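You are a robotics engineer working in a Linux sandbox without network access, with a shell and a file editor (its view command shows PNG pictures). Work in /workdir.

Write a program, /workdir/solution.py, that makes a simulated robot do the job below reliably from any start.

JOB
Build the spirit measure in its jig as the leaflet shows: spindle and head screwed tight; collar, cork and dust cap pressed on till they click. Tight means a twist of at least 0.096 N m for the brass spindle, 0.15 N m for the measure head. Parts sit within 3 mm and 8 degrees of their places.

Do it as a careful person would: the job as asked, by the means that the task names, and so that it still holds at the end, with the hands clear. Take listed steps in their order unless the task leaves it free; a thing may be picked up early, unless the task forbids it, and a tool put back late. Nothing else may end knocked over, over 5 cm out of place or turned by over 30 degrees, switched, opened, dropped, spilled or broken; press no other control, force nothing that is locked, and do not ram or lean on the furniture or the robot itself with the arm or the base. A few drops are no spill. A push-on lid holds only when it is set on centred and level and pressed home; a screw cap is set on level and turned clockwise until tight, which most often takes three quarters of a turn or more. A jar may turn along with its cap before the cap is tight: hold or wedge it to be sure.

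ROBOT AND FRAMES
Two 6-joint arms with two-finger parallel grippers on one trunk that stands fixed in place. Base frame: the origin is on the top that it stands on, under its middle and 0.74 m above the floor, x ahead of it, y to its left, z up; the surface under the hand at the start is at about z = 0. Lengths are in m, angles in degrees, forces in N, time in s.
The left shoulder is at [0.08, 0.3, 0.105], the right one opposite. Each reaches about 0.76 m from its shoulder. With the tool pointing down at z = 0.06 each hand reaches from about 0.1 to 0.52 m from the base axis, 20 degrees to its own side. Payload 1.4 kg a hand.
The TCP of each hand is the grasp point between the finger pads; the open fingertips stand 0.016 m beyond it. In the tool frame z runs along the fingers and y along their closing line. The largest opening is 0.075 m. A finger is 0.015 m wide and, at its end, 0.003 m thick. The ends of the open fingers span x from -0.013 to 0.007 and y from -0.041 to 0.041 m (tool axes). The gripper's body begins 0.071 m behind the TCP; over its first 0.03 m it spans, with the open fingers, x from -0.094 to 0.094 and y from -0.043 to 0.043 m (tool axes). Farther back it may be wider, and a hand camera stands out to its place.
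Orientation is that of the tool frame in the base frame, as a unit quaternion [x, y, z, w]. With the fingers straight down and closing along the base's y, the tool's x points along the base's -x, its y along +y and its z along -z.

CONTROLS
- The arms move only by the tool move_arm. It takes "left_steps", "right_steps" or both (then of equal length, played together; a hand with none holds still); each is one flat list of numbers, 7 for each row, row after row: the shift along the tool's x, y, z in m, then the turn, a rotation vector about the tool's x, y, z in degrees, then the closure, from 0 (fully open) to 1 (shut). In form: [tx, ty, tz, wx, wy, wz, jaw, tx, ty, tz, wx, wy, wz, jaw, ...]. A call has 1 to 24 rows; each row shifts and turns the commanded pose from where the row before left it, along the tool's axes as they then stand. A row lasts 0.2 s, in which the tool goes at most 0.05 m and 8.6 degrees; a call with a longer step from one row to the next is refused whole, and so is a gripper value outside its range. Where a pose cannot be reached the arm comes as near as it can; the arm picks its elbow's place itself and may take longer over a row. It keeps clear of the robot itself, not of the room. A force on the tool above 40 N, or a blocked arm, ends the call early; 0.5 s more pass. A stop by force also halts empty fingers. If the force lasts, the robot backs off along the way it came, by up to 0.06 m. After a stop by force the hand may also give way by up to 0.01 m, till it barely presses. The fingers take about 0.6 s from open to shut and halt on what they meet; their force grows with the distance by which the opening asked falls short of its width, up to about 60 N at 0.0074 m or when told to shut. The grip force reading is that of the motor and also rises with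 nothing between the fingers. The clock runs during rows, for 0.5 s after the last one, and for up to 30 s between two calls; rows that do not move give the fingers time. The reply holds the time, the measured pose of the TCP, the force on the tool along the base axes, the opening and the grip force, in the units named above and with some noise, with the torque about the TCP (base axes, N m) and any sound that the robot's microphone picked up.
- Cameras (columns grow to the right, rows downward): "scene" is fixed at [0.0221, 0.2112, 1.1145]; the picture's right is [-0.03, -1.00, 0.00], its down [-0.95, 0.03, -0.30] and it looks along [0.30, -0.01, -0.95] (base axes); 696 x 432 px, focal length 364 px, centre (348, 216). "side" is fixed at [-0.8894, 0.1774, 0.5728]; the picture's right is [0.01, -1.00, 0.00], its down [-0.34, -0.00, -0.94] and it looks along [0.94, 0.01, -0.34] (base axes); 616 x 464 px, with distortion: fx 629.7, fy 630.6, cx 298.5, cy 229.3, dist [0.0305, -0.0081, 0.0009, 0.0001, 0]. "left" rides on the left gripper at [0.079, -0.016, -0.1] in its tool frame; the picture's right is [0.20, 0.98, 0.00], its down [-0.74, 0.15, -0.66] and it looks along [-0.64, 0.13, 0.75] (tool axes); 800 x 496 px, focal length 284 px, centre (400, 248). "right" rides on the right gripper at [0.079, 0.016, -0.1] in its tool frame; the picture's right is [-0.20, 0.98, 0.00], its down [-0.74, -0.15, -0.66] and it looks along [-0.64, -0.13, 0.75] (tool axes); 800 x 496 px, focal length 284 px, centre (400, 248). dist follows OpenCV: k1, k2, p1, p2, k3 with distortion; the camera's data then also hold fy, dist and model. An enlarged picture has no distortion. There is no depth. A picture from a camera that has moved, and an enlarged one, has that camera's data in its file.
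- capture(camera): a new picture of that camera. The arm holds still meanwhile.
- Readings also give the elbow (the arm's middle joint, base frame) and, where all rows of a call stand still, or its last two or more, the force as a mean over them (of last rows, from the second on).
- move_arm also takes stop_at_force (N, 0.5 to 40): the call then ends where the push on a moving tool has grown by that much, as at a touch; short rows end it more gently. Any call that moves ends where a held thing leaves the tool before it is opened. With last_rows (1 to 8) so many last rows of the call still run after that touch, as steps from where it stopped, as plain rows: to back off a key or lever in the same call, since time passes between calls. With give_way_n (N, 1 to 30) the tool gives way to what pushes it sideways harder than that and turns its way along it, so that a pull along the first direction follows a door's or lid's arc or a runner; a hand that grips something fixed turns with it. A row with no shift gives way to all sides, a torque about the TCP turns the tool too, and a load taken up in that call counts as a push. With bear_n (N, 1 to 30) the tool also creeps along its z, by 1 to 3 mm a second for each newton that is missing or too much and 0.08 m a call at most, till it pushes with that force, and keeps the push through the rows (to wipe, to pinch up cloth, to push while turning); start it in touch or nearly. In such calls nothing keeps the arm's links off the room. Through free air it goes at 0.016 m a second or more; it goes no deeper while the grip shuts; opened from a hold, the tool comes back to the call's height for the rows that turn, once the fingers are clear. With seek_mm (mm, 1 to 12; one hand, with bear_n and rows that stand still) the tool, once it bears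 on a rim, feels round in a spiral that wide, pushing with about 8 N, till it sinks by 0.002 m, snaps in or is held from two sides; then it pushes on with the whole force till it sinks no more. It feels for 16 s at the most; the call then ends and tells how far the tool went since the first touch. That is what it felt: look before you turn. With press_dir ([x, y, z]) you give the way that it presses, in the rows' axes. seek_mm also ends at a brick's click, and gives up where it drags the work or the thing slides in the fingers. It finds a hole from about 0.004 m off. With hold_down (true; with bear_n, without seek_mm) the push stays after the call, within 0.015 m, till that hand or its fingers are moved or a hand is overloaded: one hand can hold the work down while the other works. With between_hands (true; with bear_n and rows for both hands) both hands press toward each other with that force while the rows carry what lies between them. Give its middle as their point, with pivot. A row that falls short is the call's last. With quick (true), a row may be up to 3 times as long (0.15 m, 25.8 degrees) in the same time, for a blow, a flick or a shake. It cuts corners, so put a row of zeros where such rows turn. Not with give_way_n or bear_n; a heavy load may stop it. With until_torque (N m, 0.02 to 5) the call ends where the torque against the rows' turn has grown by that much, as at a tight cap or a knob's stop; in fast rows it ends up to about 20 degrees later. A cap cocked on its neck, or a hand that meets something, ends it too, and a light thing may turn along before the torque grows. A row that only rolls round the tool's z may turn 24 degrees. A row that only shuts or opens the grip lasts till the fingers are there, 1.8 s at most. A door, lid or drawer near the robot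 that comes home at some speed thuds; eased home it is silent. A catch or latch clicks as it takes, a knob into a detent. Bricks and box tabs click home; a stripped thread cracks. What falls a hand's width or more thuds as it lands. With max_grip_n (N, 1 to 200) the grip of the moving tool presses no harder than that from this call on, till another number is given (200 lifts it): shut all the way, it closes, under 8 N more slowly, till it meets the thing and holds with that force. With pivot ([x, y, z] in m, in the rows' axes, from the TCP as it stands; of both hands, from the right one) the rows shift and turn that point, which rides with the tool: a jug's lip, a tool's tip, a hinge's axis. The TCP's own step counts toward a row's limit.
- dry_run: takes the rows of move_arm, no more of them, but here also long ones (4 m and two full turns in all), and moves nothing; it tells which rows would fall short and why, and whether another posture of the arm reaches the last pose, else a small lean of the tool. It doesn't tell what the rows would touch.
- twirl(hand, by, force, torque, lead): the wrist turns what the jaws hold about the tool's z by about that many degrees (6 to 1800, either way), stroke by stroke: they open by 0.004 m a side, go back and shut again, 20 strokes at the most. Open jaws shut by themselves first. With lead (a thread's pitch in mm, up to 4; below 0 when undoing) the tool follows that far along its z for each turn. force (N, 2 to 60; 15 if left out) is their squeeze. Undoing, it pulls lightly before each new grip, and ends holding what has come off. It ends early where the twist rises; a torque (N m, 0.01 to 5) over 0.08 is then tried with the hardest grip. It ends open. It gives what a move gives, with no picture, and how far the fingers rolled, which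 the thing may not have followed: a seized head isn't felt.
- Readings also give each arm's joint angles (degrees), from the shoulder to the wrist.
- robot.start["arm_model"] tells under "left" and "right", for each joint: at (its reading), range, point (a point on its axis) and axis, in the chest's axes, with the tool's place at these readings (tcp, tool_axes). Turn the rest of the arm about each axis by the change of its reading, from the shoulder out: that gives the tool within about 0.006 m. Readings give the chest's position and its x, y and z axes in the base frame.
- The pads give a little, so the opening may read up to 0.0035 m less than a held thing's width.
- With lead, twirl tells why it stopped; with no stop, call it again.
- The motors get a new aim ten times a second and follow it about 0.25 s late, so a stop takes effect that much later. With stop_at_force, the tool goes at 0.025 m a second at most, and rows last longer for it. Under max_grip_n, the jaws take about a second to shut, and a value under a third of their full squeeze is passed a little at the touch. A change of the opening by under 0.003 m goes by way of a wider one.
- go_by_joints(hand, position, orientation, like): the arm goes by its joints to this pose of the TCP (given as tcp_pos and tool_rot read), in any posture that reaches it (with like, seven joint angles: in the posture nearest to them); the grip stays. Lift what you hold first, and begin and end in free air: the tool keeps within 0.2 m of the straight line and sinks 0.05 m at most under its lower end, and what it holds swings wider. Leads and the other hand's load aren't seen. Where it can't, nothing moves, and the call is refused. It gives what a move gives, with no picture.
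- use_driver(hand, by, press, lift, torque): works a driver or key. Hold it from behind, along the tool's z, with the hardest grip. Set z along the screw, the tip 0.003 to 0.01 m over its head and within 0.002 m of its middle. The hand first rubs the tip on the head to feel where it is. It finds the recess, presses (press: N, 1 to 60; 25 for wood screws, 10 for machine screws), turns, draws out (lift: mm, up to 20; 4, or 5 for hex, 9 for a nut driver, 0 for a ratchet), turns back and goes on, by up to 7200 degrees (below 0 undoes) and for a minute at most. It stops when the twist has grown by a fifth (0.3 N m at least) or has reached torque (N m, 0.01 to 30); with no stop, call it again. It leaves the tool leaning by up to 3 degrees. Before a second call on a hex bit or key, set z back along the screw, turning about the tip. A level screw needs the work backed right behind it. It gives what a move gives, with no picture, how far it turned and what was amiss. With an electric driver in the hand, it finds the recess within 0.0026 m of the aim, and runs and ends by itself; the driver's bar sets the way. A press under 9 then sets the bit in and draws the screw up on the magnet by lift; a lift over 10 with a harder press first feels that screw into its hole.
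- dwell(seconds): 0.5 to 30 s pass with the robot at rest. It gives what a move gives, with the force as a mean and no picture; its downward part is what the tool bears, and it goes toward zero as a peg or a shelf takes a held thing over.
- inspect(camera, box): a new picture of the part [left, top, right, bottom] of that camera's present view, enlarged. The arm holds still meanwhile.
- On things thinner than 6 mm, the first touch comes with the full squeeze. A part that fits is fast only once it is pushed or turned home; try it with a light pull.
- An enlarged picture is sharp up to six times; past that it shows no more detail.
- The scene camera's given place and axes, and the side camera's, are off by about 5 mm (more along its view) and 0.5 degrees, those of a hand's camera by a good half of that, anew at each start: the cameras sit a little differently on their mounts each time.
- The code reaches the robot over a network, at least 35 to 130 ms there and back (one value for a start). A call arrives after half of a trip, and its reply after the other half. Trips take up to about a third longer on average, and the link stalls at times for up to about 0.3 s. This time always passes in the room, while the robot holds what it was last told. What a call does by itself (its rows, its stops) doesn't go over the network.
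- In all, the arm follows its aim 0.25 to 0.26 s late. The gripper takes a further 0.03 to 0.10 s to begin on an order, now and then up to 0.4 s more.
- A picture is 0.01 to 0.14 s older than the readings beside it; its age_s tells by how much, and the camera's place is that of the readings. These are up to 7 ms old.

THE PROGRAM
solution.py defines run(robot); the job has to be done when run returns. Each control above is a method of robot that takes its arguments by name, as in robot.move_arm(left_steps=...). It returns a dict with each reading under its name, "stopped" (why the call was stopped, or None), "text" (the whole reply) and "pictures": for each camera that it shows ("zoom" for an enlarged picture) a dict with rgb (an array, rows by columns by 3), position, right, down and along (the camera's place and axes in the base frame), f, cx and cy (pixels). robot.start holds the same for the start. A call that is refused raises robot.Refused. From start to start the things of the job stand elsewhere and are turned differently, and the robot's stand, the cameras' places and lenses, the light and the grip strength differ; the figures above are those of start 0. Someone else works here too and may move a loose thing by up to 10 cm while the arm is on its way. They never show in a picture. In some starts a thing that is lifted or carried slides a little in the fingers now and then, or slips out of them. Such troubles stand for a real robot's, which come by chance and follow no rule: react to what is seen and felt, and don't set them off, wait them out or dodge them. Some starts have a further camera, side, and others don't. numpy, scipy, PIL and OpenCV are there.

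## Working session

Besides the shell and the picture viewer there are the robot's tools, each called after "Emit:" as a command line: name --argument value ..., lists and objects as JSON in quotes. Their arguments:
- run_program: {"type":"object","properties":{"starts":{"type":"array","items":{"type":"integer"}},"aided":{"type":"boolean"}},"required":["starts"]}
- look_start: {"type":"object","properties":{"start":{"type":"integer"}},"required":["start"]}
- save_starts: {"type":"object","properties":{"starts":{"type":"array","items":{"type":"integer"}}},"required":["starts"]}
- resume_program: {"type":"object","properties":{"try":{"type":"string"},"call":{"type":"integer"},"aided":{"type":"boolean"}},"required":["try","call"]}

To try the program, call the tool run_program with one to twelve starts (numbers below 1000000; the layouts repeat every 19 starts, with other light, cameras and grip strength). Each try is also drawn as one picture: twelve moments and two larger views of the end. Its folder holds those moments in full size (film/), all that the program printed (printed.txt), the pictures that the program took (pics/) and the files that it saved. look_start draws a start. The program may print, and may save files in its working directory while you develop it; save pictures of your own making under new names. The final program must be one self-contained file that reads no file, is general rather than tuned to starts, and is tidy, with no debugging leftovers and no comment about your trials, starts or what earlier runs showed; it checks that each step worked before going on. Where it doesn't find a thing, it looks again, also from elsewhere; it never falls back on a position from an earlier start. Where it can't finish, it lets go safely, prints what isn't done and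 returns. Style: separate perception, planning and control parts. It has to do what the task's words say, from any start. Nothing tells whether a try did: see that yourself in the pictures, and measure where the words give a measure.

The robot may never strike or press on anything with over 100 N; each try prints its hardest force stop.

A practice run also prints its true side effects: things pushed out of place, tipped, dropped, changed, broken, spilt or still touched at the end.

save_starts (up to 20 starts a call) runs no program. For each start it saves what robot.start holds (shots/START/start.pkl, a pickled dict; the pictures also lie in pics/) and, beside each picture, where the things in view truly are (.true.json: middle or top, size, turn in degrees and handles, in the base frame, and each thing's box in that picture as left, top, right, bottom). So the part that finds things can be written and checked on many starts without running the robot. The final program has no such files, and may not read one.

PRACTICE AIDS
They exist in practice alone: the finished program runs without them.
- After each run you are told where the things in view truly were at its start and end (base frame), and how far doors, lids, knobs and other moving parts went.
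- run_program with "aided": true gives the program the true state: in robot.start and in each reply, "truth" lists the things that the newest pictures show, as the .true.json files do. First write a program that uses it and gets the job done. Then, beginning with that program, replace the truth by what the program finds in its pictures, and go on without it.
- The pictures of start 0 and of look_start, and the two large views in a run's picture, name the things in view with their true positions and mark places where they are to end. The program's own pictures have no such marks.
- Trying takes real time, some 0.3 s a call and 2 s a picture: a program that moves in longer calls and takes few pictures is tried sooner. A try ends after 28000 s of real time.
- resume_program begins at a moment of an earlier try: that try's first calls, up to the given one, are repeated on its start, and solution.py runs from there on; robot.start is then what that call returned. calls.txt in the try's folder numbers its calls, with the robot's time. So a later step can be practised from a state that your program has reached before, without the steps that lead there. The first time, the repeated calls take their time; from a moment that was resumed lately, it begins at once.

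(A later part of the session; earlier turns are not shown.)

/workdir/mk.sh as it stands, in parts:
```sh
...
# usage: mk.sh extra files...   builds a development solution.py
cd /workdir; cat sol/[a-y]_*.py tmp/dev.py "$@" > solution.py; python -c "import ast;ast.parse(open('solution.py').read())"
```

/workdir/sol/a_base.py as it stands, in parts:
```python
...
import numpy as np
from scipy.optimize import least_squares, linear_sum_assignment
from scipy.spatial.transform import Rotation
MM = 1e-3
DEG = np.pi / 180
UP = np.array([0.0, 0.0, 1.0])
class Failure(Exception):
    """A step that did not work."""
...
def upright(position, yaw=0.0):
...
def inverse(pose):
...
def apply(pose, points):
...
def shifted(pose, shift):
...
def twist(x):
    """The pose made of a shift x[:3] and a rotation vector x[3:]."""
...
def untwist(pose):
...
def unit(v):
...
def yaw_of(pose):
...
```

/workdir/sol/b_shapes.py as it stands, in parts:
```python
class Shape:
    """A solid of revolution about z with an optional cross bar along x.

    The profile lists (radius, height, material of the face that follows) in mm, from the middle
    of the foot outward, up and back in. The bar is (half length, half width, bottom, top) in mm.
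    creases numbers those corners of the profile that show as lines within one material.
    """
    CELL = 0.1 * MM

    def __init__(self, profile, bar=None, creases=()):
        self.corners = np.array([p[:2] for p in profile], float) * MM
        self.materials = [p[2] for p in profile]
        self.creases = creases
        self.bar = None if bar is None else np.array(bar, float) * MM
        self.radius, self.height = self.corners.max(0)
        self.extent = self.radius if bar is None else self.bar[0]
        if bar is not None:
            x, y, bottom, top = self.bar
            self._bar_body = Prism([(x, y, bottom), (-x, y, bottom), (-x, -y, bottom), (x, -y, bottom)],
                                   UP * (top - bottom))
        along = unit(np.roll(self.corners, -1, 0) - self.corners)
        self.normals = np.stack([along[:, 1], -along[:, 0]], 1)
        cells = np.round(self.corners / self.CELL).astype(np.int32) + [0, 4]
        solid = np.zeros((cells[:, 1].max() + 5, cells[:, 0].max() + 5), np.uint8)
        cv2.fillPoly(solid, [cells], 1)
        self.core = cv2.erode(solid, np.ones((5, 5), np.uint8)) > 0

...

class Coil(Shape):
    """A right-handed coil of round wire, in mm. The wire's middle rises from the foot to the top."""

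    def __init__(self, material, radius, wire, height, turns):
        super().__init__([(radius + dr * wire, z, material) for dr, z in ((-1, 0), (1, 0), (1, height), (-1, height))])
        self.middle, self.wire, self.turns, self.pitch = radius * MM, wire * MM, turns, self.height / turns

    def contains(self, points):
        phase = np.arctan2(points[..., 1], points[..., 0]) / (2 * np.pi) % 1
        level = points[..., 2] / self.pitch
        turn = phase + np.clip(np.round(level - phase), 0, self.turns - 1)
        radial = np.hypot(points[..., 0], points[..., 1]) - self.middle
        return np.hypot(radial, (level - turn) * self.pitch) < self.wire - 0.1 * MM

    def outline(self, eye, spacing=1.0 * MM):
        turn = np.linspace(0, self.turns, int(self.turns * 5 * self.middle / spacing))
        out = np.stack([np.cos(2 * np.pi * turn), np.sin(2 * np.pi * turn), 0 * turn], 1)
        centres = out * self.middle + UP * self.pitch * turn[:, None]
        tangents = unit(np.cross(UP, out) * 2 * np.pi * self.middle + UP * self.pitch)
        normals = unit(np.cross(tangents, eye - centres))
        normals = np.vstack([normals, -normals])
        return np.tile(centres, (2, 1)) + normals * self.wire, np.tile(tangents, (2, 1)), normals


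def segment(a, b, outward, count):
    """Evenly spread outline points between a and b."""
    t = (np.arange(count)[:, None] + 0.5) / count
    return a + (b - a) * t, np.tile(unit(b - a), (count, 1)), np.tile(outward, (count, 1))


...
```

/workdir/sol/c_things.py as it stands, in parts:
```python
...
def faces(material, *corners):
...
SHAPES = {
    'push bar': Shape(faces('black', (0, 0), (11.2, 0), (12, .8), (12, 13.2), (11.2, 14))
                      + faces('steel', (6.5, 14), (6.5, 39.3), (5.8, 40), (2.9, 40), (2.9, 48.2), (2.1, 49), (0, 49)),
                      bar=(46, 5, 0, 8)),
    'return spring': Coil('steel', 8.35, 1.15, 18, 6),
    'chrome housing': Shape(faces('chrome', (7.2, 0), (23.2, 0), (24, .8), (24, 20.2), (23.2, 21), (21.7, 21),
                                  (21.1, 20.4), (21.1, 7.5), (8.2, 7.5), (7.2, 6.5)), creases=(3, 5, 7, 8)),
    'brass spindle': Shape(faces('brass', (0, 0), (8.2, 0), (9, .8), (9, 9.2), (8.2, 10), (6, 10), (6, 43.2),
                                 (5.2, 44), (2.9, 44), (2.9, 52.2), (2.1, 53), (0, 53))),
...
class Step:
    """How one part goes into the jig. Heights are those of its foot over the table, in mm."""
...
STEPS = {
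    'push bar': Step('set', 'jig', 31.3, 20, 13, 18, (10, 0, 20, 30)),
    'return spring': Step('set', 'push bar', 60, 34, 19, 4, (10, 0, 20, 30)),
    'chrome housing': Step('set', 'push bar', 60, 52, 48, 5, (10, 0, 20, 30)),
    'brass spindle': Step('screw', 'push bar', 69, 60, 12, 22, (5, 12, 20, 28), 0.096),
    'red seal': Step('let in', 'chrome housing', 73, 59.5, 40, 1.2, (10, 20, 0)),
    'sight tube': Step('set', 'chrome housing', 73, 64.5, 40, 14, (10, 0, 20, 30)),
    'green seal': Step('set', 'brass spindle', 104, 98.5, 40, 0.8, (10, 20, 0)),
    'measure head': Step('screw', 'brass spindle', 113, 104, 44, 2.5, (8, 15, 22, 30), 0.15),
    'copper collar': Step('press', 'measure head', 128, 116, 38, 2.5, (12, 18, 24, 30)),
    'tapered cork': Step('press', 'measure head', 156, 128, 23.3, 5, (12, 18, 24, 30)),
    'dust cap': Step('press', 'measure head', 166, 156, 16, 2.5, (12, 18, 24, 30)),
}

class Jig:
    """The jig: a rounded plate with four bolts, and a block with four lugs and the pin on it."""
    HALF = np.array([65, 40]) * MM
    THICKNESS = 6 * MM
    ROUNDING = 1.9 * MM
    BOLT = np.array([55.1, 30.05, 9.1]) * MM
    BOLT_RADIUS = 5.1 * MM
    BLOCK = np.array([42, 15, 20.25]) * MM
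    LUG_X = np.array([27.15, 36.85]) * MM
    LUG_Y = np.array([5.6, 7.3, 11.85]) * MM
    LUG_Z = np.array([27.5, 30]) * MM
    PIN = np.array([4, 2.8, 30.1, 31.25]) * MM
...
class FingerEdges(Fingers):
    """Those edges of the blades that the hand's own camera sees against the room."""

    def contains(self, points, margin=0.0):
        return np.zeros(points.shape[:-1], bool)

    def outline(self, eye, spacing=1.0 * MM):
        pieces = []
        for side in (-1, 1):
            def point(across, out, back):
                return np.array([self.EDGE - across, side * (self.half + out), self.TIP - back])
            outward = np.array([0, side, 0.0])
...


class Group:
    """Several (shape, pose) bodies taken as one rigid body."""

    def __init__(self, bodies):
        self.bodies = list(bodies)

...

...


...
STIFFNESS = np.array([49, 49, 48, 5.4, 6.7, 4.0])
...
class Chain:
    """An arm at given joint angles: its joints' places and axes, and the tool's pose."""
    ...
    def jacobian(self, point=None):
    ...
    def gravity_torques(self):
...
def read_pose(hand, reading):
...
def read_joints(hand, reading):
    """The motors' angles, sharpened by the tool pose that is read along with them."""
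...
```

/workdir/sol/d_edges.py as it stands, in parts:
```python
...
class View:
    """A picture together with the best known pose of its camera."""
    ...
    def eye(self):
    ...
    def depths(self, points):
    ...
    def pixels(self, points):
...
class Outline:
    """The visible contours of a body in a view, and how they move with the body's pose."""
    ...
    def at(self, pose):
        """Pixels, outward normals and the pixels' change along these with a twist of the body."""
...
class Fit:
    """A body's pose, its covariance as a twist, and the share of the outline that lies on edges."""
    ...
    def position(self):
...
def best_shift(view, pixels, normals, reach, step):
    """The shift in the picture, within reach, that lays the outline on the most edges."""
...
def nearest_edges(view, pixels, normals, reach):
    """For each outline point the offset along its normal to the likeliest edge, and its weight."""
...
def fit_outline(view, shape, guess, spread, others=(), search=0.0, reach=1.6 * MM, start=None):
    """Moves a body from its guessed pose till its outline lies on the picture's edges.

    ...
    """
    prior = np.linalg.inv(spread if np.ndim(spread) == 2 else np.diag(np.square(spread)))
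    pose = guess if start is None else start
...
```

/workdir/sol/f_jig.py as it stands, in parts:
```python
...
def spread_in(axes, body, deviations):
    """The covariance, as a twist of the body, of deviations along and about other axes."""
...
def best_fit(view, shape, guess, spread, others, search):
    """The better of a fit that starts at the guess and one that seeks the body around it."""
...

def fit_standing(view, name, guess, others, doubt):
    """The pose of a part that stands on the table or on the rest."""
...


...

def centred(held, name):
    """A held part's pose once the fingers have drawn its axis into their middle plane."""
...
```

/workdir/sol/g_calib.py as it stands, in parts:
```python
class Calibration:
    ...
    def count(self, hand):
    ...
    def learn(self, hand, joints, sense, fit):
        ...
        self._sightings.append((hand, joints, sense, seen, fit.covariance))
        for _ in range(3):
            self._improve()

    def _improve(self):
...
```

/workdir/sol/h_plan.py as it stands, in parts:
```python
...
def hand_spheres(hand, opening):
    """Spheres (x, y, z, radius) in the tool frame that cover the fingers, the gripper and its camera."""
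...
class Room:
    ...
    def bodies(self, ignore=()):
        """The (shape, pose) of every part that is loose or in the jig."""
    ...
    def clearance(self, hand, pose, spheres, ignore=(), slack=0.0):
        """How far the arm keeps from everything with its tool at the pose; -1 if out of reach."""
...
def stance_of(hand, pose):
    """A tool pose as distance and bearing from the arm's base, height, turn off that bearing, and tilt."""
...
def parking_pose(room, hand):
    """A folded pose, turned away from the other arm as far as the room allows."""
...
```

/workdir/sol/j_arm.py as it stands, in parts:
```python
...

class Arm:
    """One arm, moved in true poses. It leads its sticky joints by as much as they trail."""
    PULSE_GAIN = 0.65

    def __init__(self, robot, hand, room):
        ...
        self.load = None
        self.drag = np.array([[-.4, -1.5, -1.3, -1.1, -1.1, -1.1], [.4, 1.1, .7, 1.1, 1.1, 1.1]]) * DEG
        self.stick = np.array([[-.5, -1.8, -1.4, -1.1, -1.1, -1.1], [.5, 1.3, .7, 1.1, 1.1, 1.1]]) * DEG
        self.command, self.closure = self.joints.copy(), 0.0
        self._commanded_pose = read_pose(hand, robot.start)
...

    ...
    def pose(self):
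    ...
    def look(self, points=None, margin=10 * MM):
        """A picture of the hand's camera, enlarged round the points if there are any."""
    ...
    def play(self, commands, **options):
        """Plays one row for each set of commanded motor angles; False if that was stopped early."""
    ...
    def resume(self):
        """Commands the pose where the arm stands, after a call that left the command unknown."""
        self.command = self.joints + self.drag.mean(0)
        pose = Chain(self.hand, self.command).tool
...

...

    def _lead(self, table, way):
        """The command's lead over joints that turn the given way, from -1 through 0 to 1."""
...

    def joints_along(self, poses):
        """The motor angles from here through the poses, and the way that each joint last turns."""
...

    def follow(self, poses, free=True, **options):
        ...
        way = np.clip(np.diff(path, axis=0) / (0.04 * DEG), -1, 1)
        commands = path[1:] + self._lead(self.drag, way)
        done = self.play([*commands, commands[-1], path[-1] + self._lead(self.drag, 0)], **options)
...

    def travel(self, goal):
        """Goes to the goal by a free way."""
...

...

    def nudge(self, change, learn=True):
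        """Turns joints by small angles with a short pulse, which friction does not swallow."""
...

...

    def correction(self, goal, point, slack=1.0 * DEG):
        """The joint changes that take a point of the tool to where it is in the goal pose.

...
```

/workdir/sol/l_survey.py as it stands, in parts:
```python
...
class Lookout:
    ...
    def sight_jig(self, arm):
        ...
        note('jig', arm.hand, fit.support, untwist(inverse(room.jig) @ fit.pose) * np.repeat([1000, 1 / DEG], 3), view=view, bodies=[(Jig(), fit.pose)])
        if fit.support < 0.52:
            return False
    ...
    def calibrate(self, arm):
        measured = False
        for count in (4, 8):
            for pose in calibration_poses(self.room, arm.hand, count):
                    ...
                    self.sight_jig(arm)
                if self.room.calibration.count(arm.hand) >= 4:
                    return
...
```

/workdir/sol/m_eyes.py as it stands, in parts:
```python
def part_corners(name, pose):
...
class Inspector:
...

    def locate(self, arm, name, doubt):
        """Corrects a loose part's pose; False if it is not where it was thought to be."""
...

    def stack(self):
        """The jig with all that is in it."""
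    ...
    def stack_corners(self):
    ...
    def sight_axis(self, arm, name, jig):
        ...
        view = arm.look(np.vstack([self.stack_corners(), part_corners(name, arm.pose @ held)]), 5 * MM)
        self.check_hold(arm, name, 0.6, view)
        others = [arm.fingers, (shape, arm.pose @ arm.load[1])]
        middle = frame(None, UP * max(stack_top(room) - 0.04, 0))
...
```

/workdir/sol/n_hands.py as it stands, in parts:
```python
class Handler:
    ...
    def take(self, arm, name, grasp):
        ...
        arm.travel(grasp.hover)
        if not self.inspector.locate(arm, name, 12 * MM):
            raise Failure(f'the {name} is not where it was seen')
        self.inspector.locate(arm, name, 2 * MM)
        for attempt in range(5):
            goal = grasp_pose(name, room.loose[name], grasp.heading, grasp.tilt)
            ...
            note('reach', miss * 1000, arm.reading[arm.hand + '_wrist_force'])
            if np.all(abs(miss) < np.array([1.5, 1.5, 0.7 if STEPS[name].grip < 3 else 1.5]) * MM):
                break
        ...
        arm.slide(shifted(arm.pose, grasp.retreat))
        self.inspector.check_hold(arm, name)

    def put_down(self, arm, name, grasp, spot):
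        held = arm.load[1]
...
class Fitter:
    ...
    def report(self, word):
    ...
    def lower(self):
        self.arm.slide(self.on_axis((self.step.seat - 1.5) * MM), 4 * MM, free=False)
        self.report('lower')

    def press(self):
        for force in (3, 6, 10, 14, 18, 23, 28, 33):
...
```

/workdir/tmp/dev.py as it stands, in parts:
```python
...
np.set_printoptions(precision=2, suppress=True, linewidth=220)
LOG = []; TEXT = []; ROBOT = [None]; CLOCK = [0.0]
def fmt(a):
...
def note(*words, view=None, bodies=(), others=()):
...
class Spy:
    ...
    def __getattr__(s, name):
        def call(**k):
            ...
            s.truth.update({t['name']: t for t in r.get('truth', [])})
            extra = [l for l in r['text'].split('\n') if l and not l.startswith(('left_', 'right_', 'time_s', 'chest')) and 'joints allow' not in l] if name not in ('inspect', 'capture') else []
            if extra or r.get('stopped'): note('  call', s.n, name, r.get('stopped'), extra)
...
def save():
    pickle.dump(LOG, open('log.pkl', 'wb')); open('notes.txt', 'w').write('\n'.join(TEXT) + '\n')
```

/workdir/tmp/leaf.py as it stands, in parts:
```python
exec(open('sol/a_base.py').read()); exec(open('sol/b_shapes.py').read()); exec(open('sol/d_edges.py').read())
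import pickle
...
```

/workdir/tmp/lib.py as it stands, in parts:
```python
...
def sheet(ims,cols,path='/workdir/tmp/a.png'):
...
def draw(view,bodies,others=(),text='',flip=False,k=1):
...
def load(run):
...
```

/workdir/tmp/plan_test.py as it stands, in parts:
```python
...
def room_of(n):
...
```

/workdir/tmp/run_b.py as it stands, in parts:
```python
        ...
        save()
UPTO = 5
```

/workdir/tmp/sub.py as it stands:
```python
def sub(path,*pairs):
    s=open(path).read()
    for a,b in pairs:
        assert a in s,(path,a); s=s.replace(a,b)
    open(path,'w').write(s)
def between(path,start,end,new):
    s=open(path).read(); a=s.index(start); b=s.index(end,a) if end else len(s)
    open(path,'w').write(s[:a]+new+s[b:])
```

View /workdir/tmp/a.png

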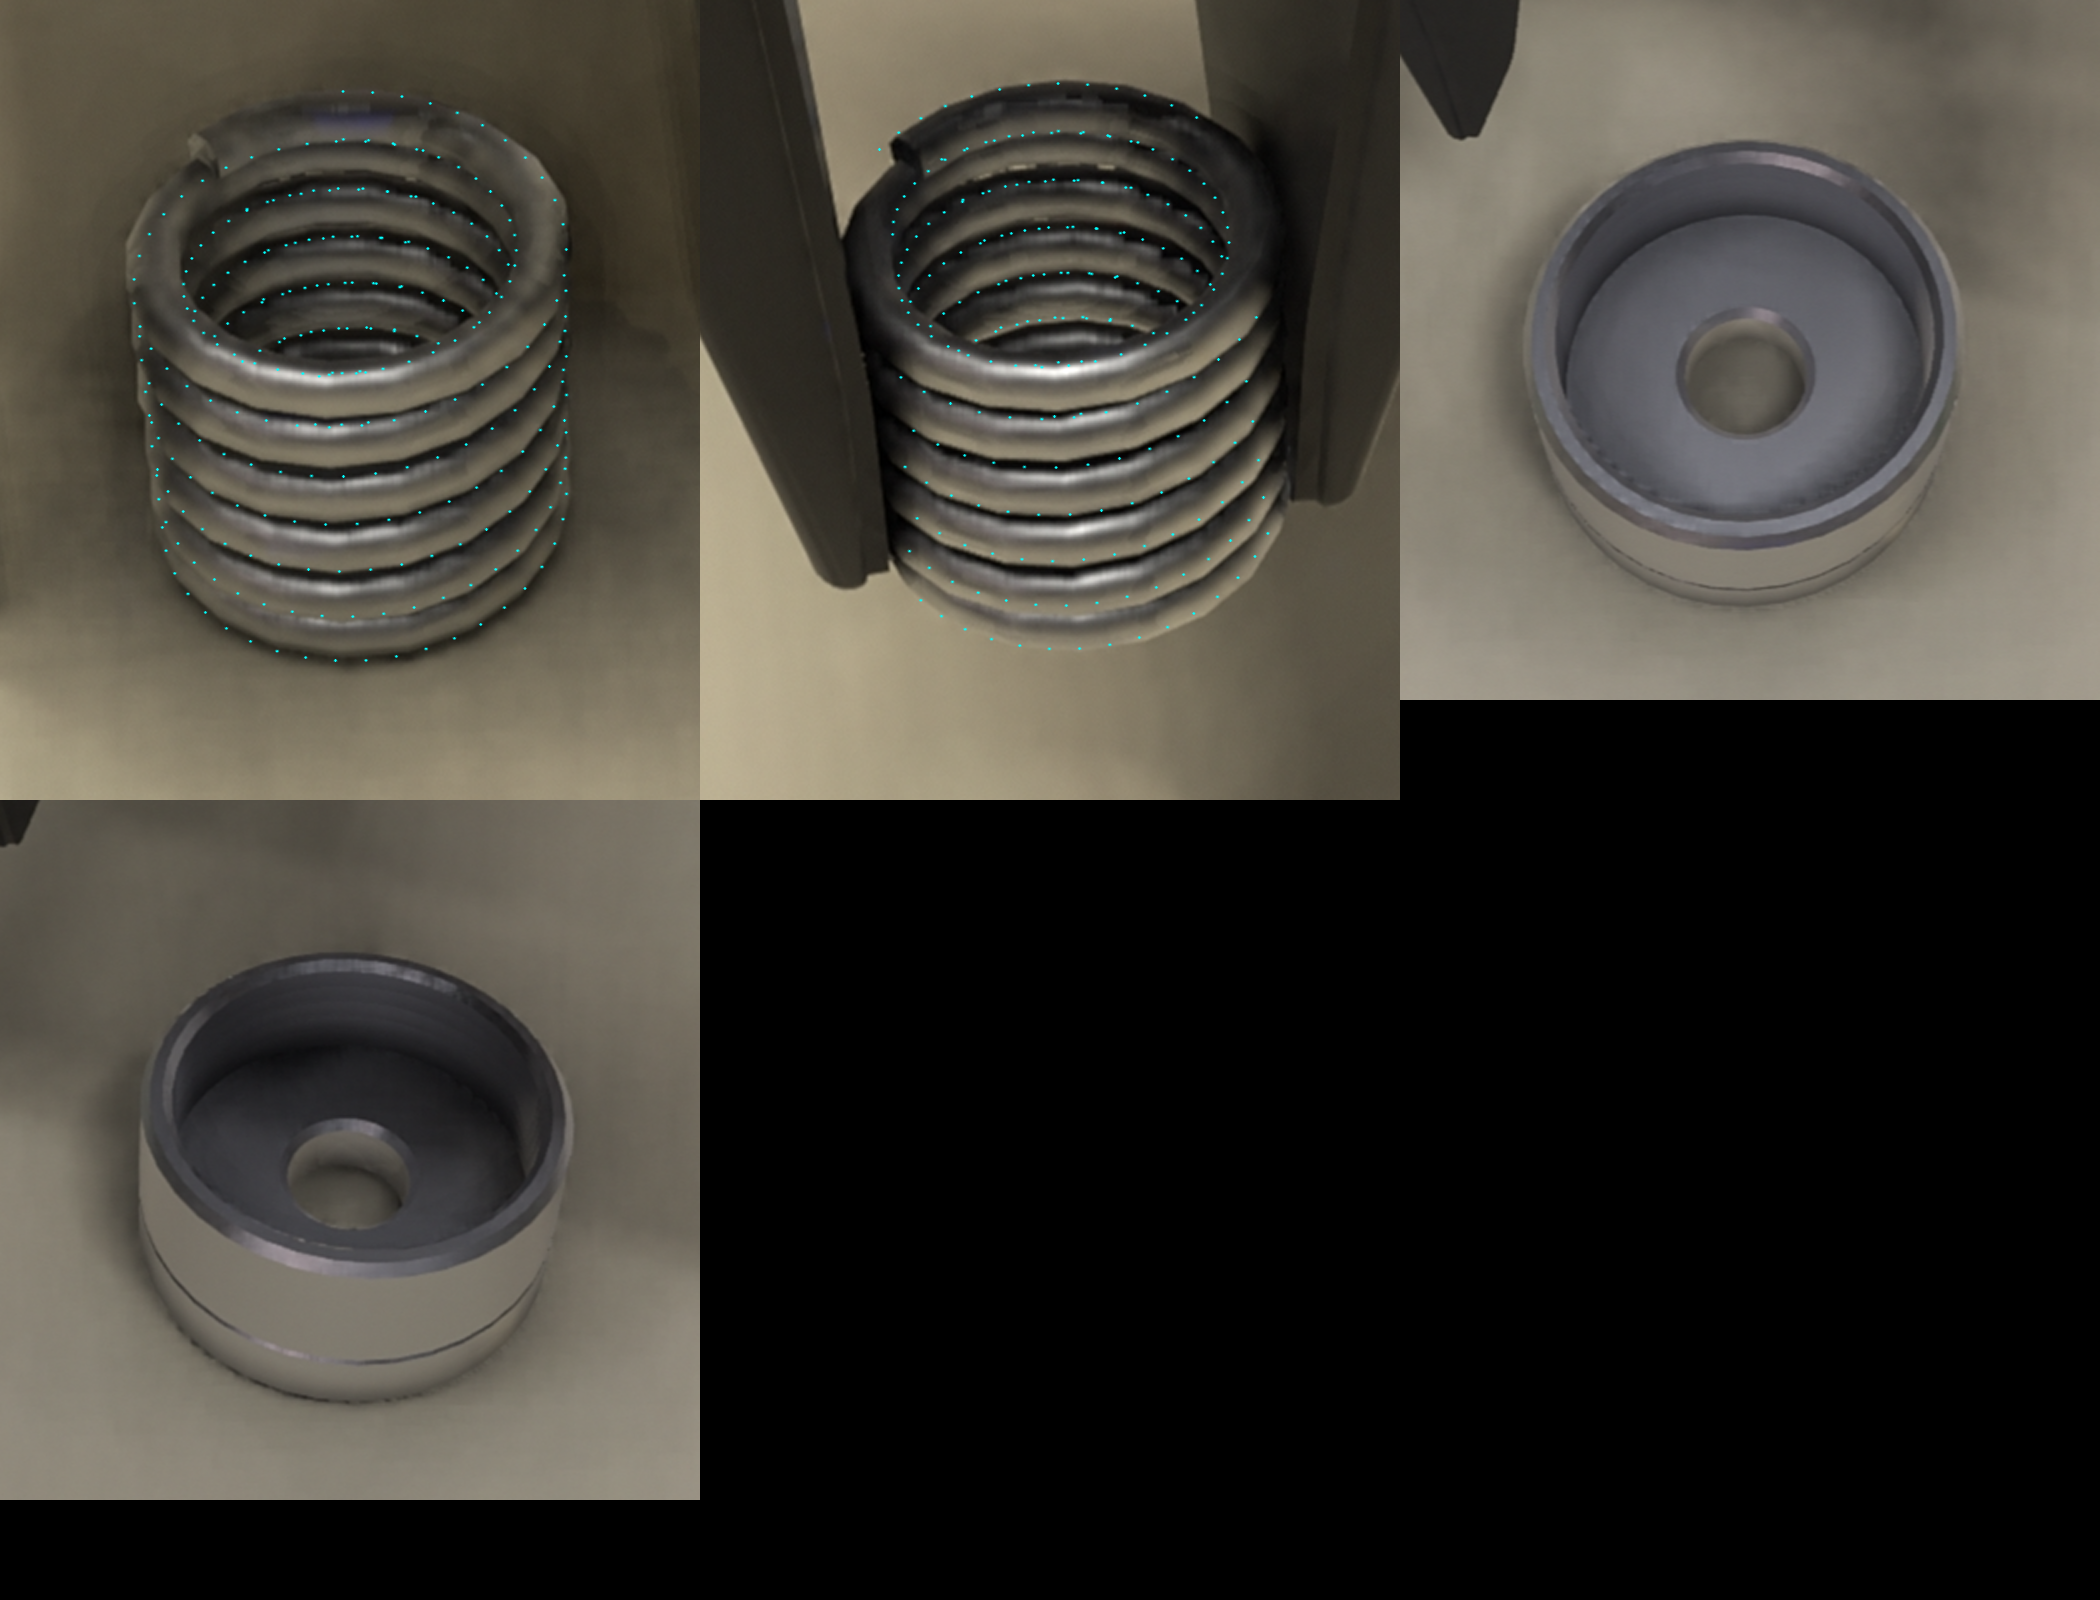

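```bash
cd /workdir && python - <<'E'
exec(open('tmp/sub.py').read())
between('sol/b_shapes.py','class Coil','def segment','''class Coil(Shape):
    """A right-handed coil of round wire whose first and last turns lie partly flat, in mm."""

    def __init__(self, material, radius, wire, height, turns, flat):
        super().__init__([(radius + dr * wire, z, material) for dr, z in ((-1, 0), (1, 0), (1, height), (-1, height))])
        self.middle, self.wire, self.turns, self.flat = radius * MM, wire * MM, turns, flat
        self.pitch = (self.height - 2 * self.wire) / (turns - 2 * flat)

    def _level(self, turn):
        return self.wire + self.pitch * np.clip(turn - self.flat, 0, self.turns - 2 * self.flat)

    def contains(self, points):
        phase = np.arctan2(points[..., 1], points[..., 0]) / (2 * np.pi) % 1
        rise = (points[..., 2] - self.wire) / self.pitch + self.flat
        turn = phase + np.clip(np.round(rise - phase), 0, np.floor(self.turns - phase))
        radial = np.hypot(points[..., 0], points[..., 1]) - self.middle
        return np.hypot(radial, points[..., 2] - self._level(turn)) < self.wire - 0.1 * MM

    def outline(self, eye, spacing=1.0 * MM):
        turn = np.linspace(0, self.turns, int(self.turns * 5 * self.middle / spacing))
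        centres = np.stack([np.cos(2 * np.pi * turn) * self.middle, np.sin(2 * np.pi * turn) * self.middle,
                            self._level(turn)], 1)
        tangents = unit(np.gradient(centres, axis=0))
        normals = unit(np.cross(tangents, eye - centres))
        normals = np.vstack([normals, -normals])
        return np.tile(centres, (2, 1)) + normals * self.wire, np.tile(tangents, (2, 1)), normals


''')
sub('sol/c_things.py',("Coil('steel', 8.35, 1.15, 18, 6)","Coil('steel', 8.35, 1.15, 18, 6, .5)"))
E
cat > tmp/fitdims.py <<'E'
def fitdims(mk,d0,obs,prior=2.,iters=5,zsd=.003):
    # obs: [view,pose,others]; joint fit of poses and dimensions
    d=dict(d0); keys=list(d)
    for it in range(iters):
        sh=mk(d); alt=[mk({**d,k:d[k]+.1}) for k in keys]; H=np.zeros((len(keys),)*2); g=np.zeros(len(keys)); sups=[]
        for o in obs:
            v=o[0]; f=fit_outline(v,sh,o[1],np.array([.004,.004,zsd,.02,.02,.3]),o[2],reach=(1 if it<2 else .6)*MM); o[1]=pose=f.pose; sups.append(f.support)
            ol=Outline(v,sh,pose,o[2]); px,nm,sl=ol.at(pose); sc=v.focal/v.depths(pose[:3,3])*MM
            off,w=nearest_edges(v,px,nm,max(2,sc*(.9 if it<2 else .5))); w=w/(1+(off/(sc*(.5 if it<2 else .25)))**2)
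            Jd=[]; eye=apply(inverse(pose),v.eye)
            for s2 in alt:
                P2,T2,O2=s2.outline(eye); D=np.linalg.norm(ol.points[:,None]-P2,axis=2)+.002*(1-abs(ol.tangents@T2.T))+.001*(1-unit(ol.outward)@unit(O2).T); m=D.argmin(1)
                dv=P2[m]-ol.points; t=unit(ol.tangents+T2[m]); dv-=t*(dv*t).sum(1)[:,None]
                dd=((v.pixels(apply(pose,ol.points+dv))-px)*nm).sum(1)/.1; Jd.append(np.where((D.min(1)<1.2*MM)&(abs(dd)<4*sc),dd,0))
            A=np.c_[sl,np.array(Jd).T]/sc; N=A.T@(A*w[:,None]); b=A.T@(w*off/sc); I=np.linalg.inv(N[:6,:6]+np.diag([1e3,1e3,1e3,10,10,10]))
            H+=N[6:,6:]-N[6:,:6]@I@N[:6,6:]; g+=b[6:]-N[6:,:6]@I@b[:6]
        x=np.linalg.solve(H+prior*np.eye(len(keys)),g)
        for k,dx in zip(keys,x): d[k]=round(d[k]+dx,2)
    print({k:float(v) for k,v in d.items()},np.array(sups)); return d
def crop(v,sh,p,o,n=520):
    c=v.pixels(apply(p,[0,0,sh.height/2])); h=max(sh.radius*1.35,sh.height*.62)*v.focal/v.depths(p[:3,3]); k=n/2/h
    im=cv2.warpAffine(v.rgb,np.array([[k,0,n/2-(c[0]-.5)*k-.5],[0,k,n/2-(c[1]-.5)*k-.5]]),(n,n),flags=cv2.INTER_CUBIC)
    w=View(dict(rgb=im,f=v.focal*k,cx=(v.centre[0]-c[0])*k+n/2,cy=(v.centre[1]-c[1])*k+n/2),v.pose)
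    return draw(w,[(sh,p)],o,flip=True)
E
cat > tmp/coil.py <<'E'
exec(open('tmp/lib.py').read()); exec(open('tmp/fitdims.py').read())
L=load('010_start13'); obs=[[L[i]['view'](),L[i]['bodies'][0][1],L[i]['others']] for i in (25,26,27,30)]
C=SHAPES['return spring']
for o in obs:
    fs=[fit_outline(o[0],C,o[1]@upright([0,0,0],y*DEG),np.array([.002,.002,.002,.01,.01,.5]),o[2],reach=1*MM) for y in range(0,360,45)]
    print(['%.2f %.0f %.1f'%(f.support,yaw_of(f.pose)/DEG,f.position[2]*1000) for f in fs]); o[1]=max(fs,key=lambda f:f.support).pose
mk=lambda d:Coil('steel',d['r'],d['w'],18,6,d['f']); d=fitdims(mk,dict(r=8.35,w=1.15,f=.5),obs)
ims=[crop(o[0],mk(d),o[1],o[2]) for o in obs[1:]]
A,B,S,tr=pickle.load(open('runs/006_start4/log.pkl','rb'))
mk=lambda d:Shape(faces('chrome',(d['h'],0),(23,0),(24,1),(24,d['g']),(24,21-d['c']),(24-d['c'],21),(d['i']+d['e'],21),(d['i'],21-d['e']),(d['i'],d['f']),(d['h']+d['k'],d['f']),(d['h'],d['f']-d['k'])),creases=(3,4,6,7,8,9,10))
d=dict(h=7,g=6,c=1,i=20.7,e=1,f=8,k=1)
obs=[[L[37]['view'](),L[37]['bodies'][0][1],[]]]+[[View(e['pic']),upright(tr['chrome housing']-UP*.0105),[]] for e in A+B if e.get('name')=='chrome housing']
for o in obs:
    fs=[fit_outline(o[0],mk(d),shifted(o[1],(o[1][:3,3]-o[0].eye)*k),np.array([.01,.01,.01,.05,.05,.01]),search=.012) for k in (-.06,-.03,0,.03,.06)]
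    o[1]=max(fs,key=lambda f:f.support).pose
d=fitdims(mk,d,obs)
ims+=[crop(o[0],mk(d),o[1],o[2]) for o in obs]
sheet(ims,3)
E
python tmp/coil.py
```

```text
['0.64 53 0.2', '0.62 118 -1.3', '0.59 140 -1.3', '0.61 -110 -2.3', '0.62 -92 -2.0', '0.68 -57 -0.3', '0.64 -15 -0.0', '0.64 37 0.0']
['0.64 47 -2.2', '0.56 115 -3.1', '0.51 147 -3.2', '0.55 -119 -2.4', '0.63 -72 0.2', '0.68 -48 0.6', '0.67 -13 -2.1', '0.65 32 -2.4']
['0.66 111 49.7', '0.68 125 50.9', '0.63 -178 49.6', '0.68 -136 49.9', '0.72 -96 50.3', '0.65 -34 48.0', '0.65 4 48.2', '0.63 78 49.6']
['0.45 56 64.4', '0.47 111 63.2', '0.48 143 63.6', '0.41 173 64.8', '0.44 -120 63.6', '0.42 -91 63.8', '0.39 16 64.6', '0.47 29 64.0']
{'r': 8.55, 'w': 1.14, 'f': 0.58} [0.71 0.72 0.78 0.5 ]
{'h': 7.13, 'g': 6.62, 'c': 1.15, 'i': 20.65, 'e': 0.99, 'f': 7.86, 'k': 0.97} [0.66 0.62 0.53]
```

View /workdir/tmp/a.png

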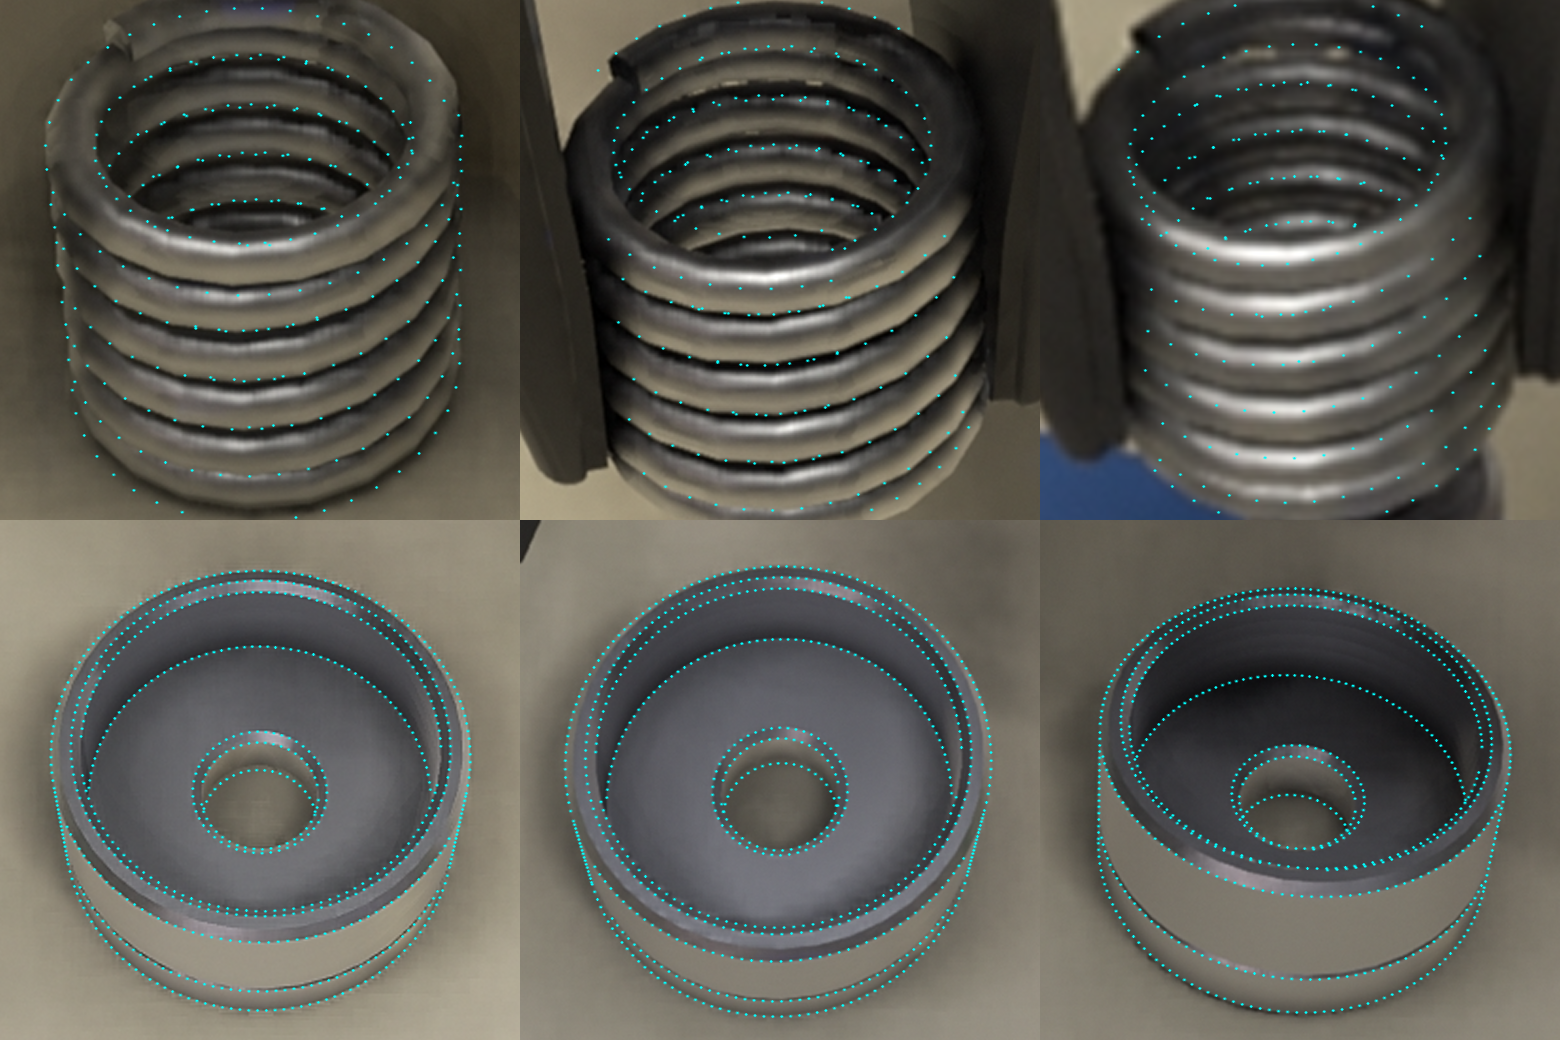

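```bash
cd /workdir && python - <<'E'
exec(open('tmp/sub.py').read())
between('sol/b_shapes.py','class Coil','def segment','')
sub('sol/b_shapes.py',("bar=None, creases=()):","bar=None, creases=(), roughness=0.1):"),("        self.creases = creases\n","        self.creases, self.roughness = creases, roughness * MM\n"),
("show as lines within one material.\n","show as lines within one material, and\n    roughness tells by how many mm the outline in a picture may lie outside or inside the profile's.\n"))
sub('sol/c_things.py',("Coil('steel', 8.35, 1.15, 18, 6, .5)","Shape(faces('steel', (8, .2), (8.6, .2), (9.4, 1.2), (9.4, 16.8), (8.6, 17.8), (8, 17.8), (7.2, 16.8), (7.2, 1.2)),\n                           roughness=0.35)"),
("class Jig:\n    \"\"\"The jig: a rounded plate with four bolts, and a block with four lugs and the pin on it.\"\"\"\n","class Jig:\n    \"\"\"The jig: a rounded plate with four bolts, and a block with four lugs and the pin on it.\"\"\"\n    roughness = 0.05 * MM\n"),
("against the room.\"\"\"\n","against the room.\"\"\"\n    roughness = 0.01 * MM\n"),
("taken as one rigid body.\"\"\"\n","taken as one rigid body.\"\"\"\n    roughness = 0.05 * MM\n"),
("'brass spindle': Step('screw', 'push bar', 69, 60,","'brass spindle': Step('screw', 'push bar', 69, 60,"),("73, 59.5, 40, 1.2","73, 60, 40, 1.0"),("73, 64.5,","73, 65,"),("104, 98.5, 40, 0.8","104, 99, 40, 1.0"),("116, 38, 2.5","116, 38, 3.5"),("156, 16, 2.5","156, 16, 4"))
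between('sol/c_things.py',"    'chrome housing': Shape","    'brass spindle': Shape","""    'chrome housing': Shape(faces('chrome', (7.1, 0), (23, 0), (24, 1), (24, 6.6), (24, 19.85), (22.85, 21), (21.65, 21),
                                  (20.65, 20), (20.65, 7.9), (8.1, 7.9), (7.1, 6.9)), creases=(3, 4, 6, 7, 8, 9, 10)),
""")
between('sol/d_edges.py',"    prior = np.linalg.inv(spread if",None,'''    spread = spread if np.ndim(spread) == 2 else np.diag(np.square(spread))
    prior = np.linalg.inv(block_diag(spread, shape.roughness ** 2))
    pose, swelling = guess if start is None else start, 0.0
    scale = view.focal / max(view.depths(pose[:3, 3]), 0.02)
    information, support, outline = prior, 0.0, None
    reaches = ([search] if search else []) + list(np.geomspace(reach, 0.3 * MM, 5 + int(reach / MM / 2)))
    for stage, reach in enumerate(reaches):
        if stage < 2 or reach > 0.8 * MM:
            outline = Outline(view, shape, pose, others)
        if len(outline.points) < 12:
            return Fit(guess, spread, 0.0, 0)
        pixels, normals, slopes = outline.at(pose)
        pixels, slopes = pixels + normals * swelling * scale, np.c_[slopes, np.full(len(pixels), scale)]
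        if search and stage == 0:
            shift = best_shift(view, pixels, normals, reach * scale, max(1.0, reach * scale / 22, 0.4 * MM * scale))
            offsets, weights, reach = normals @ shift, np.ones(len(pixels)), 6 * MM * scale
        else:
            reach = max(reach * scale, 2.0)
            offsets, weights = nearest_edges(view, pixels, normals, reach)
        off_guess, step = np.r_[untwist(inverse(guess) @ pose), swelling], np.zeros(7)
        noise = max(0.3, reach / 5, shape.roughness * scale) ** 2 * max(1.0, len(pixels) / 25)
        if search and stage == 0:
            noise = 1.0
        for tolerance in (reach, reach / 2, reach / 3):
            robust = weights / (1 + ((offsets - slopes @ step) / tolerance) ** 2) ** 2 / noise
            information = slopes.T @ (slopes * robust[:, None]) + prior
            step = np.linalg.solve(information, slopes.T @ (robust * offsets) - prior @ off_guess)
        pose, swelling = pose @ twist(step[:6]), swelling + step[6]
        near = max(1.0, max(0.25 * MM, 1.3 * shape.roughness) * scale)
        support = np.mean(weights * (abs(offsets - slopes @ step) < near))
    return Fit(pose, np.linalg.inv(information)[:6, :6], support, len(outline.points))
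''')
sub('sol/a_base.py',("from scipy.optimize","from scipy.linalg import block_diag\nfrom scipy.optimize"))
# friction
sub('sol/j_arm.py',('''class Arm:
    """One arm, moved in true poses. It leads its sticky joints by as much as they trail."""
    PULSE_GAIN = 0.65
''','''class Friction:
    """By how much an arm's joints trail their command. It grows with the load and is learned on the way."""
    WIDTH = np.array([.56, .56, .56, 1.27, 1.24, 1.02]) * DEG
    WIDTH_PER_TORQUE = np.array([0, .132, .132, .33, .33, 0]) * DEG
    SAG_PER_TORQUE = np.array([0, -.03, -.025, -.05, 0, 0]) * DEG
    PULSE_START = np.array([.08, 0, -.16, -.24, -.06, -.17]) * DEG
    PULSE_GAIN = np.array([.53, .9, .76, .6, .64, .57])

    def __init__(self, hand):
        self.hand, self.sag, self.width, self.local = hand, np.zeros(6), self.WIDTH.copy(), np.zeros((2, 6))

    def lead(self, joints, way):
        """The command's lead over joints that turn the given way, from -1 through 0 to 1."""
        torques = Chain(self.hand, joints).gravity_torques()
        return self.sag + self.SAG_PER_TORQUE * torques + way * (self.width + self.WIDTH_PER_TORQUE * abs(torques))

    def pulse(self, joints, change, way):
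        """The lead which, kept up for two rows, turns resting joints by a small change."""
        excess = np.minimum(abs(change) / self.PULSE_GAIN, abs(change) + 0.5 * DEG)
        return self.lead(joints, way) + way * (self.PULSE_START + self.local[(way > 0) * 1, range(6)] + excess)

    def learn_move(self, way, short):
        short = np.clip(short, -DEG, DEG) * abs(way)
        self.sag, self.width = self.sag + 0.08 * short, self.width + 0.12 * short * way
        self.local *= 0.7

    def learn_pulse(self, way, short):
        short = np.clip(short * way, -0.4 * DEG, 0.4 * DEG) / self.PULSE_GAIN
        self.local[(way > 0) * 1, range(6)] += 0.45 * short
        self.local[(way <= 0) * 1, range(6)] += 0.15 * short


class Arm:
    """One arm, moved in true poses. It leads its sticky joints by as much as they trail."""
'''),
('''        self.drag = np.array([[-.4, -1.5, -1.3, -1.1, -1.1, -1.1], [.4, 1.1, .7, 1.1, 1.1, 1.1]]) * DEG
        self.stick = np.array([[-.5, -1.8, -1.4, -1.1, -1.1, -1.1], [.5, 1.3, .7, 1.1, 1.1, 1.1]]) * DEG
''','''        self.friction = Friction(hand)
'''),("self.command = self.joints + self.drag.mean(0)","self.command = self.joints + self.friction.lead(self.joints, 0)"))
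between('sol/j_arm.py',"    def _lead(self","    def joints_along","")
between('sol/j_arm.py',"        commands = path[1:] + self._lead","    def travel",'''        commands = [joints + self.friction.lead(joints, w) for joints, w in zip(path[1:], way)]
        done = self.play([*commands, commands[-1], path[-1] + self.friction.lead(path[-1], 0)], **options)
        if done:
            self.sense = sense
        if done and free:
            steady = (abs(path[-1] - path[max(0, len(path) - 6)]) > 1.5 * DEG) & (abs(way[-1]) == 1)
            self.friction.learn_move(way[-1] * steady, path[-1] - self.joints)
            DATA.append(('move', self.hand, way[-1] * steady, path[-1] - self.joints, path[-1] - path[-3]))
        return done

''')
between('sol/j_arm.py',"    def nudge(self","    def correction",'''    def nudge(self, change):
        """Turns joints by small angles with a short pulse, which friction does not swallow."""
        start, way = self.joints, np.sign(change) * (abs(change) > 0.06 * DEG)
        pulse = start + self.friction.pulse(start, change, way)
        if self.play([pulse, pulse, start + change * abs(way) + self.friction.lead(start, 0)]):
            self.friction.learn_pulse(way, start + change - self.joints)
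            DATA.append(('nudge', self.hand, change, self.joints - start))

    def dip(self, point, depth):
        """Lowers a point of the tool by the shoulder alone, so that the other joints stay stuck."""
        chain, way = self.chain, np.eye(6)[1]
        change = way * depth / -chain.jacobian(apply(chain.tool, point))[2, 1]
        start = self.joints + self.friction.lead(self.joints, way)
        commands = [start + change * share for share in (.35, .7, 1, 1)]
        return self.play([*commands, commands[-1] - way * 0.5 * DEG])

    def lean_on(self, point, force, rows=2):
        """Pushes at a point of the tool with a force, by commanding each joint to bear its share."""
        chain = self.chain
        torques = chain.jacobian(apply(chain.tool, point))[:3].T @ force
        start, goal = self.command, self.joints + self.friction.lead(self.joints, 0) + torques / STIFFNESS
        return self.play([start + (goal - start) * (k + 1) / rows for k in range(rows)])

''')
sub('tmp/dev.py',("LOG = []; TEXT = [];","LOG = []; TEXT = []; DATA = [];"),("pickle.dump(LOG, open('log.pkl', 'wb'));","pickle.dump(LOG, open('log.pkl', 'wb')); pickle.dump(DATA, open('data.pkl', 'wb'));"),
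("'joints allow' not in l]","'joints allow' not in l and 'joints allow' not in l]"),("if l and not l.startswith(('left_', 'right_', 'time_s', 'chest'))","if l and not l.startswith(('left_', 'right_', 'time_s', 'chest'))"))
sub('sol/g_calib.py',("        for _ in range(3):\n            self._improve()","        DATA.append(('sighting', hand, joints, sense, seen, fit.covariance, self._first_jig))\n        for _ in range(3):\n            self._improve()"))
sub('sol/l_survey.py',("for count in (4, 8):","for count in (VIEWS, 2 * VIEWS):"),("count(arm.hand) >= 4","count(arm.hand) >= VIEWS"),("fit.support < 0.52","fit.support < 0.48"))
# fusion of looks
between('sol/f_jig.py',"def fit_standing","def centred",'''def standing_spread(name, doubt):
    """How far off a part that stands on the table or on the rest may be."""
    return np.diag(np.square([doubt, doubt, 1.5 * MM, 0.6 * DEG, 0.6 * DEG, 6 * DEG if SHAPES[name].bar is not None else 0.1 * DEG]))


def fit_held(view, name, tool, held, others, doubt):
    """The pose of a part between the fingers, which centre it and leave it free in their plane."""
    guess = tool @ held
    spread = spread_in(tool, guess, [doubt, 0.3 * MM, doubt, 0.5 * DEG, doubt / 0.04, 0.7 * DEG])
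    if SHAPES[name].bar is not None:
        spread[5, 5] += (3 * DEG) ** 2
    return best_fit(view, SHAPES[name], guess, spread, others, 4 * doubt)


''')
between('sol/m_eyes.py',"    def locate(self","    def stack(self",'''    def locate(self, arm, name, before=None):
        """Corrects a loose part's pose, perhaps building on an earlier fit; None if it is not there."""
        guess, doubt = self.room.loose[name], 25 * MM if before is None else 3 * MM
        spread = standing_spread(name, doubt)
        if before is not None:
            spread = before.covariance + np.diag(np.square([.8 * MM, .8 * MM, .5 * MM, .3 * DEG, .3 * DEG, .3 * DEG]))
        view = arm.look(part_corners(name, guess), doubt)
        fit = best_fit(view, SHAPES[name], guess, spread, [arm.fingers, *self.room.bodies((name,))], doubt)
        note('locate', name, fit.support, (fit.position - guess[:3, 3]) * 1000, 'z', fit.position[2] * 1000, view=view, bodies=[(SHAPES[name], fit.pose)], others=[arm.fingers])
        if fit.support < 0.3:
            return None
        self.room.loose[name] = fit.pose
        return fit

    def measure_hold(self, arm, name, doubt):
        """Corrects the pose of the part in the hand; False if it was not made out."""
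        shape, held = arm.load
        view = arm.look(part_corners(name, arm.pose @ held), 4 * doubt)
        fit = fit_held(view, name, arm.pose, held, [arm.fingers], doubt)
        new = inverse(arm.pose) @ fit.pose
        note('held', name, fit.support, new[:3, 3] * 1000, (new - held)[:3, 3] * 1000, new[:2, 2] / DEG, view=view, bodies=[(shape, fit.pose)], others=[arm.fingers])
        if fit.support < 0.3:
            return False
        arm.load = shape, new
        return True

    def check_hold(self, arm, name, view):
        """Measures the part in the hand anew if the view shows that it has slid."""
        shape, held = arm.load
        fit = fit_held(view, name, arm.pose, held, [arm.fingers], 0.7 * MM)
        slid = np.linalg.norm(fit.position - apply(arm.pose, held[:3, 3]))
        note('check', fit.support, slid * 1000)
        if fit.support < 0.3 or slid > 0.8 * MM + shape.roughness:
            self.measure_hold(arm, name, 2 * MM)

''')
sub('sol/m_eyes.py',("        self.check_hold(arm, name, 0.6, view)\n","        self.check_hold(arm, name, view)\n"))
sub('sol/n_hands.py',('''        if not self.inspector.locate(arm, name, 12 * MM):
            raise Failure(f'the {name} is not where it was seen')
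        self.inspector.locate(arm, name, 2 * MM)
''','''        fit = self.inspector.locate(arm, name)
        if fit is None:
            raise Failure(f'the {name} is not where it was seen')
        fit.covariance += np.diag(np.square([1 * MM, 1 * MM, 1 * MM, 0, 0, 0]))
        fit = self.inspector.locate(arm, name, fit) or fit
'''),("                self.inspector.locate(arm, name, 2 * MM)\n","                fit = self.inspector.locate(arm, name, fit) or fit\n"),
("np.array([1.5, 1.5, 0.7 if STEPS[name].grip < 3 else 1.5])","np.array([2.5, 2, 1.0 if STEPS[name].grip < 2 else 1.6])"),
("        self.inspector.check_hold(arm, name)\n\n","        self.inspector.measure_hold(arm, name, 0.7 * MM)\n\n"),("        self.inspector.check_hold(arm, name)\n","        self.inspector.check_hold(arm, name, arm.look(part_corners(name, arm.pose @ held)))\n"),
("        self.report('lower')\n","        self.report('lower')\n        note('lowered', view=self.arm.look(self.inspector.stack_corners()), bodies=[(SHAPES[self.name], self.arm.pose @ self.held)], others=[self.arm.fingers])\n"))
sub('tmp/run_b.py',("UPTO = 5","UPTO = 11; VIEWS = 8"))
E
grep -n "joints allow" tmp/dev.py | cut -c1-250; python - <<'E'
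import sys; sys.argv=['x']; __name__='x'
exec(open('/workdir/tmp/plan_test.py').read())
room=room_of(9); st=pickle.load(open('shots/9/start.pkl','rb')); p=read_pose('left',st); sp=hand_spheres('left',.075)
print(room.leaflet[:2,3],yaw_of(room.leaflet)/DEG,stance_of('left',p),room.clearance('left',p,sp,slack=3),read_joints('left',st)/DEG,stance_of('left',parking_pose(room,'left')), p)
E
```

```text
28:            extra = [l for l in r['text'].split('\n') if l and not l.startswith(('left_', 'right_', 'time_s', 'chest')) and 'joints allow' not in l and 'joints allow' not in l] if name not in ('inspect', 'capture') else []
{'name': 'push bar', 'centre': [0.258, 0.138, 0.025], 'size': [0.092, 0.024, 0.049], 'yaw': 127.0, 'tilt': 0, 'foot_top_z': [0.0, 0.049]} {'name': 'seal rest', 'centre': [0.634, 0.244, 0.006], 'size': [0.15, 0.06, 0.012], 'yaw': -158.0, 'tilt': 0, 'foot_top_z': [0.0, 0.012], 'box': [305, 269, 372, 350]}
[0.49 0.17] -40.000000000000014 [ 0.24  0.73  0.13 -0.71  0.01] -0.051932418667188056 [ 36.18   0.58 103.3   75.82   0.79  35.22] [0.2  1.66 0.13 0.   0.  ] [[-1.   -0.02  0.01  0.24]
 [-0.02  1.   -0.01  0.46]
 [-0.01 -0.01 -1.    0.13]
 [ 0.    0.    0.    1.  ]]
```

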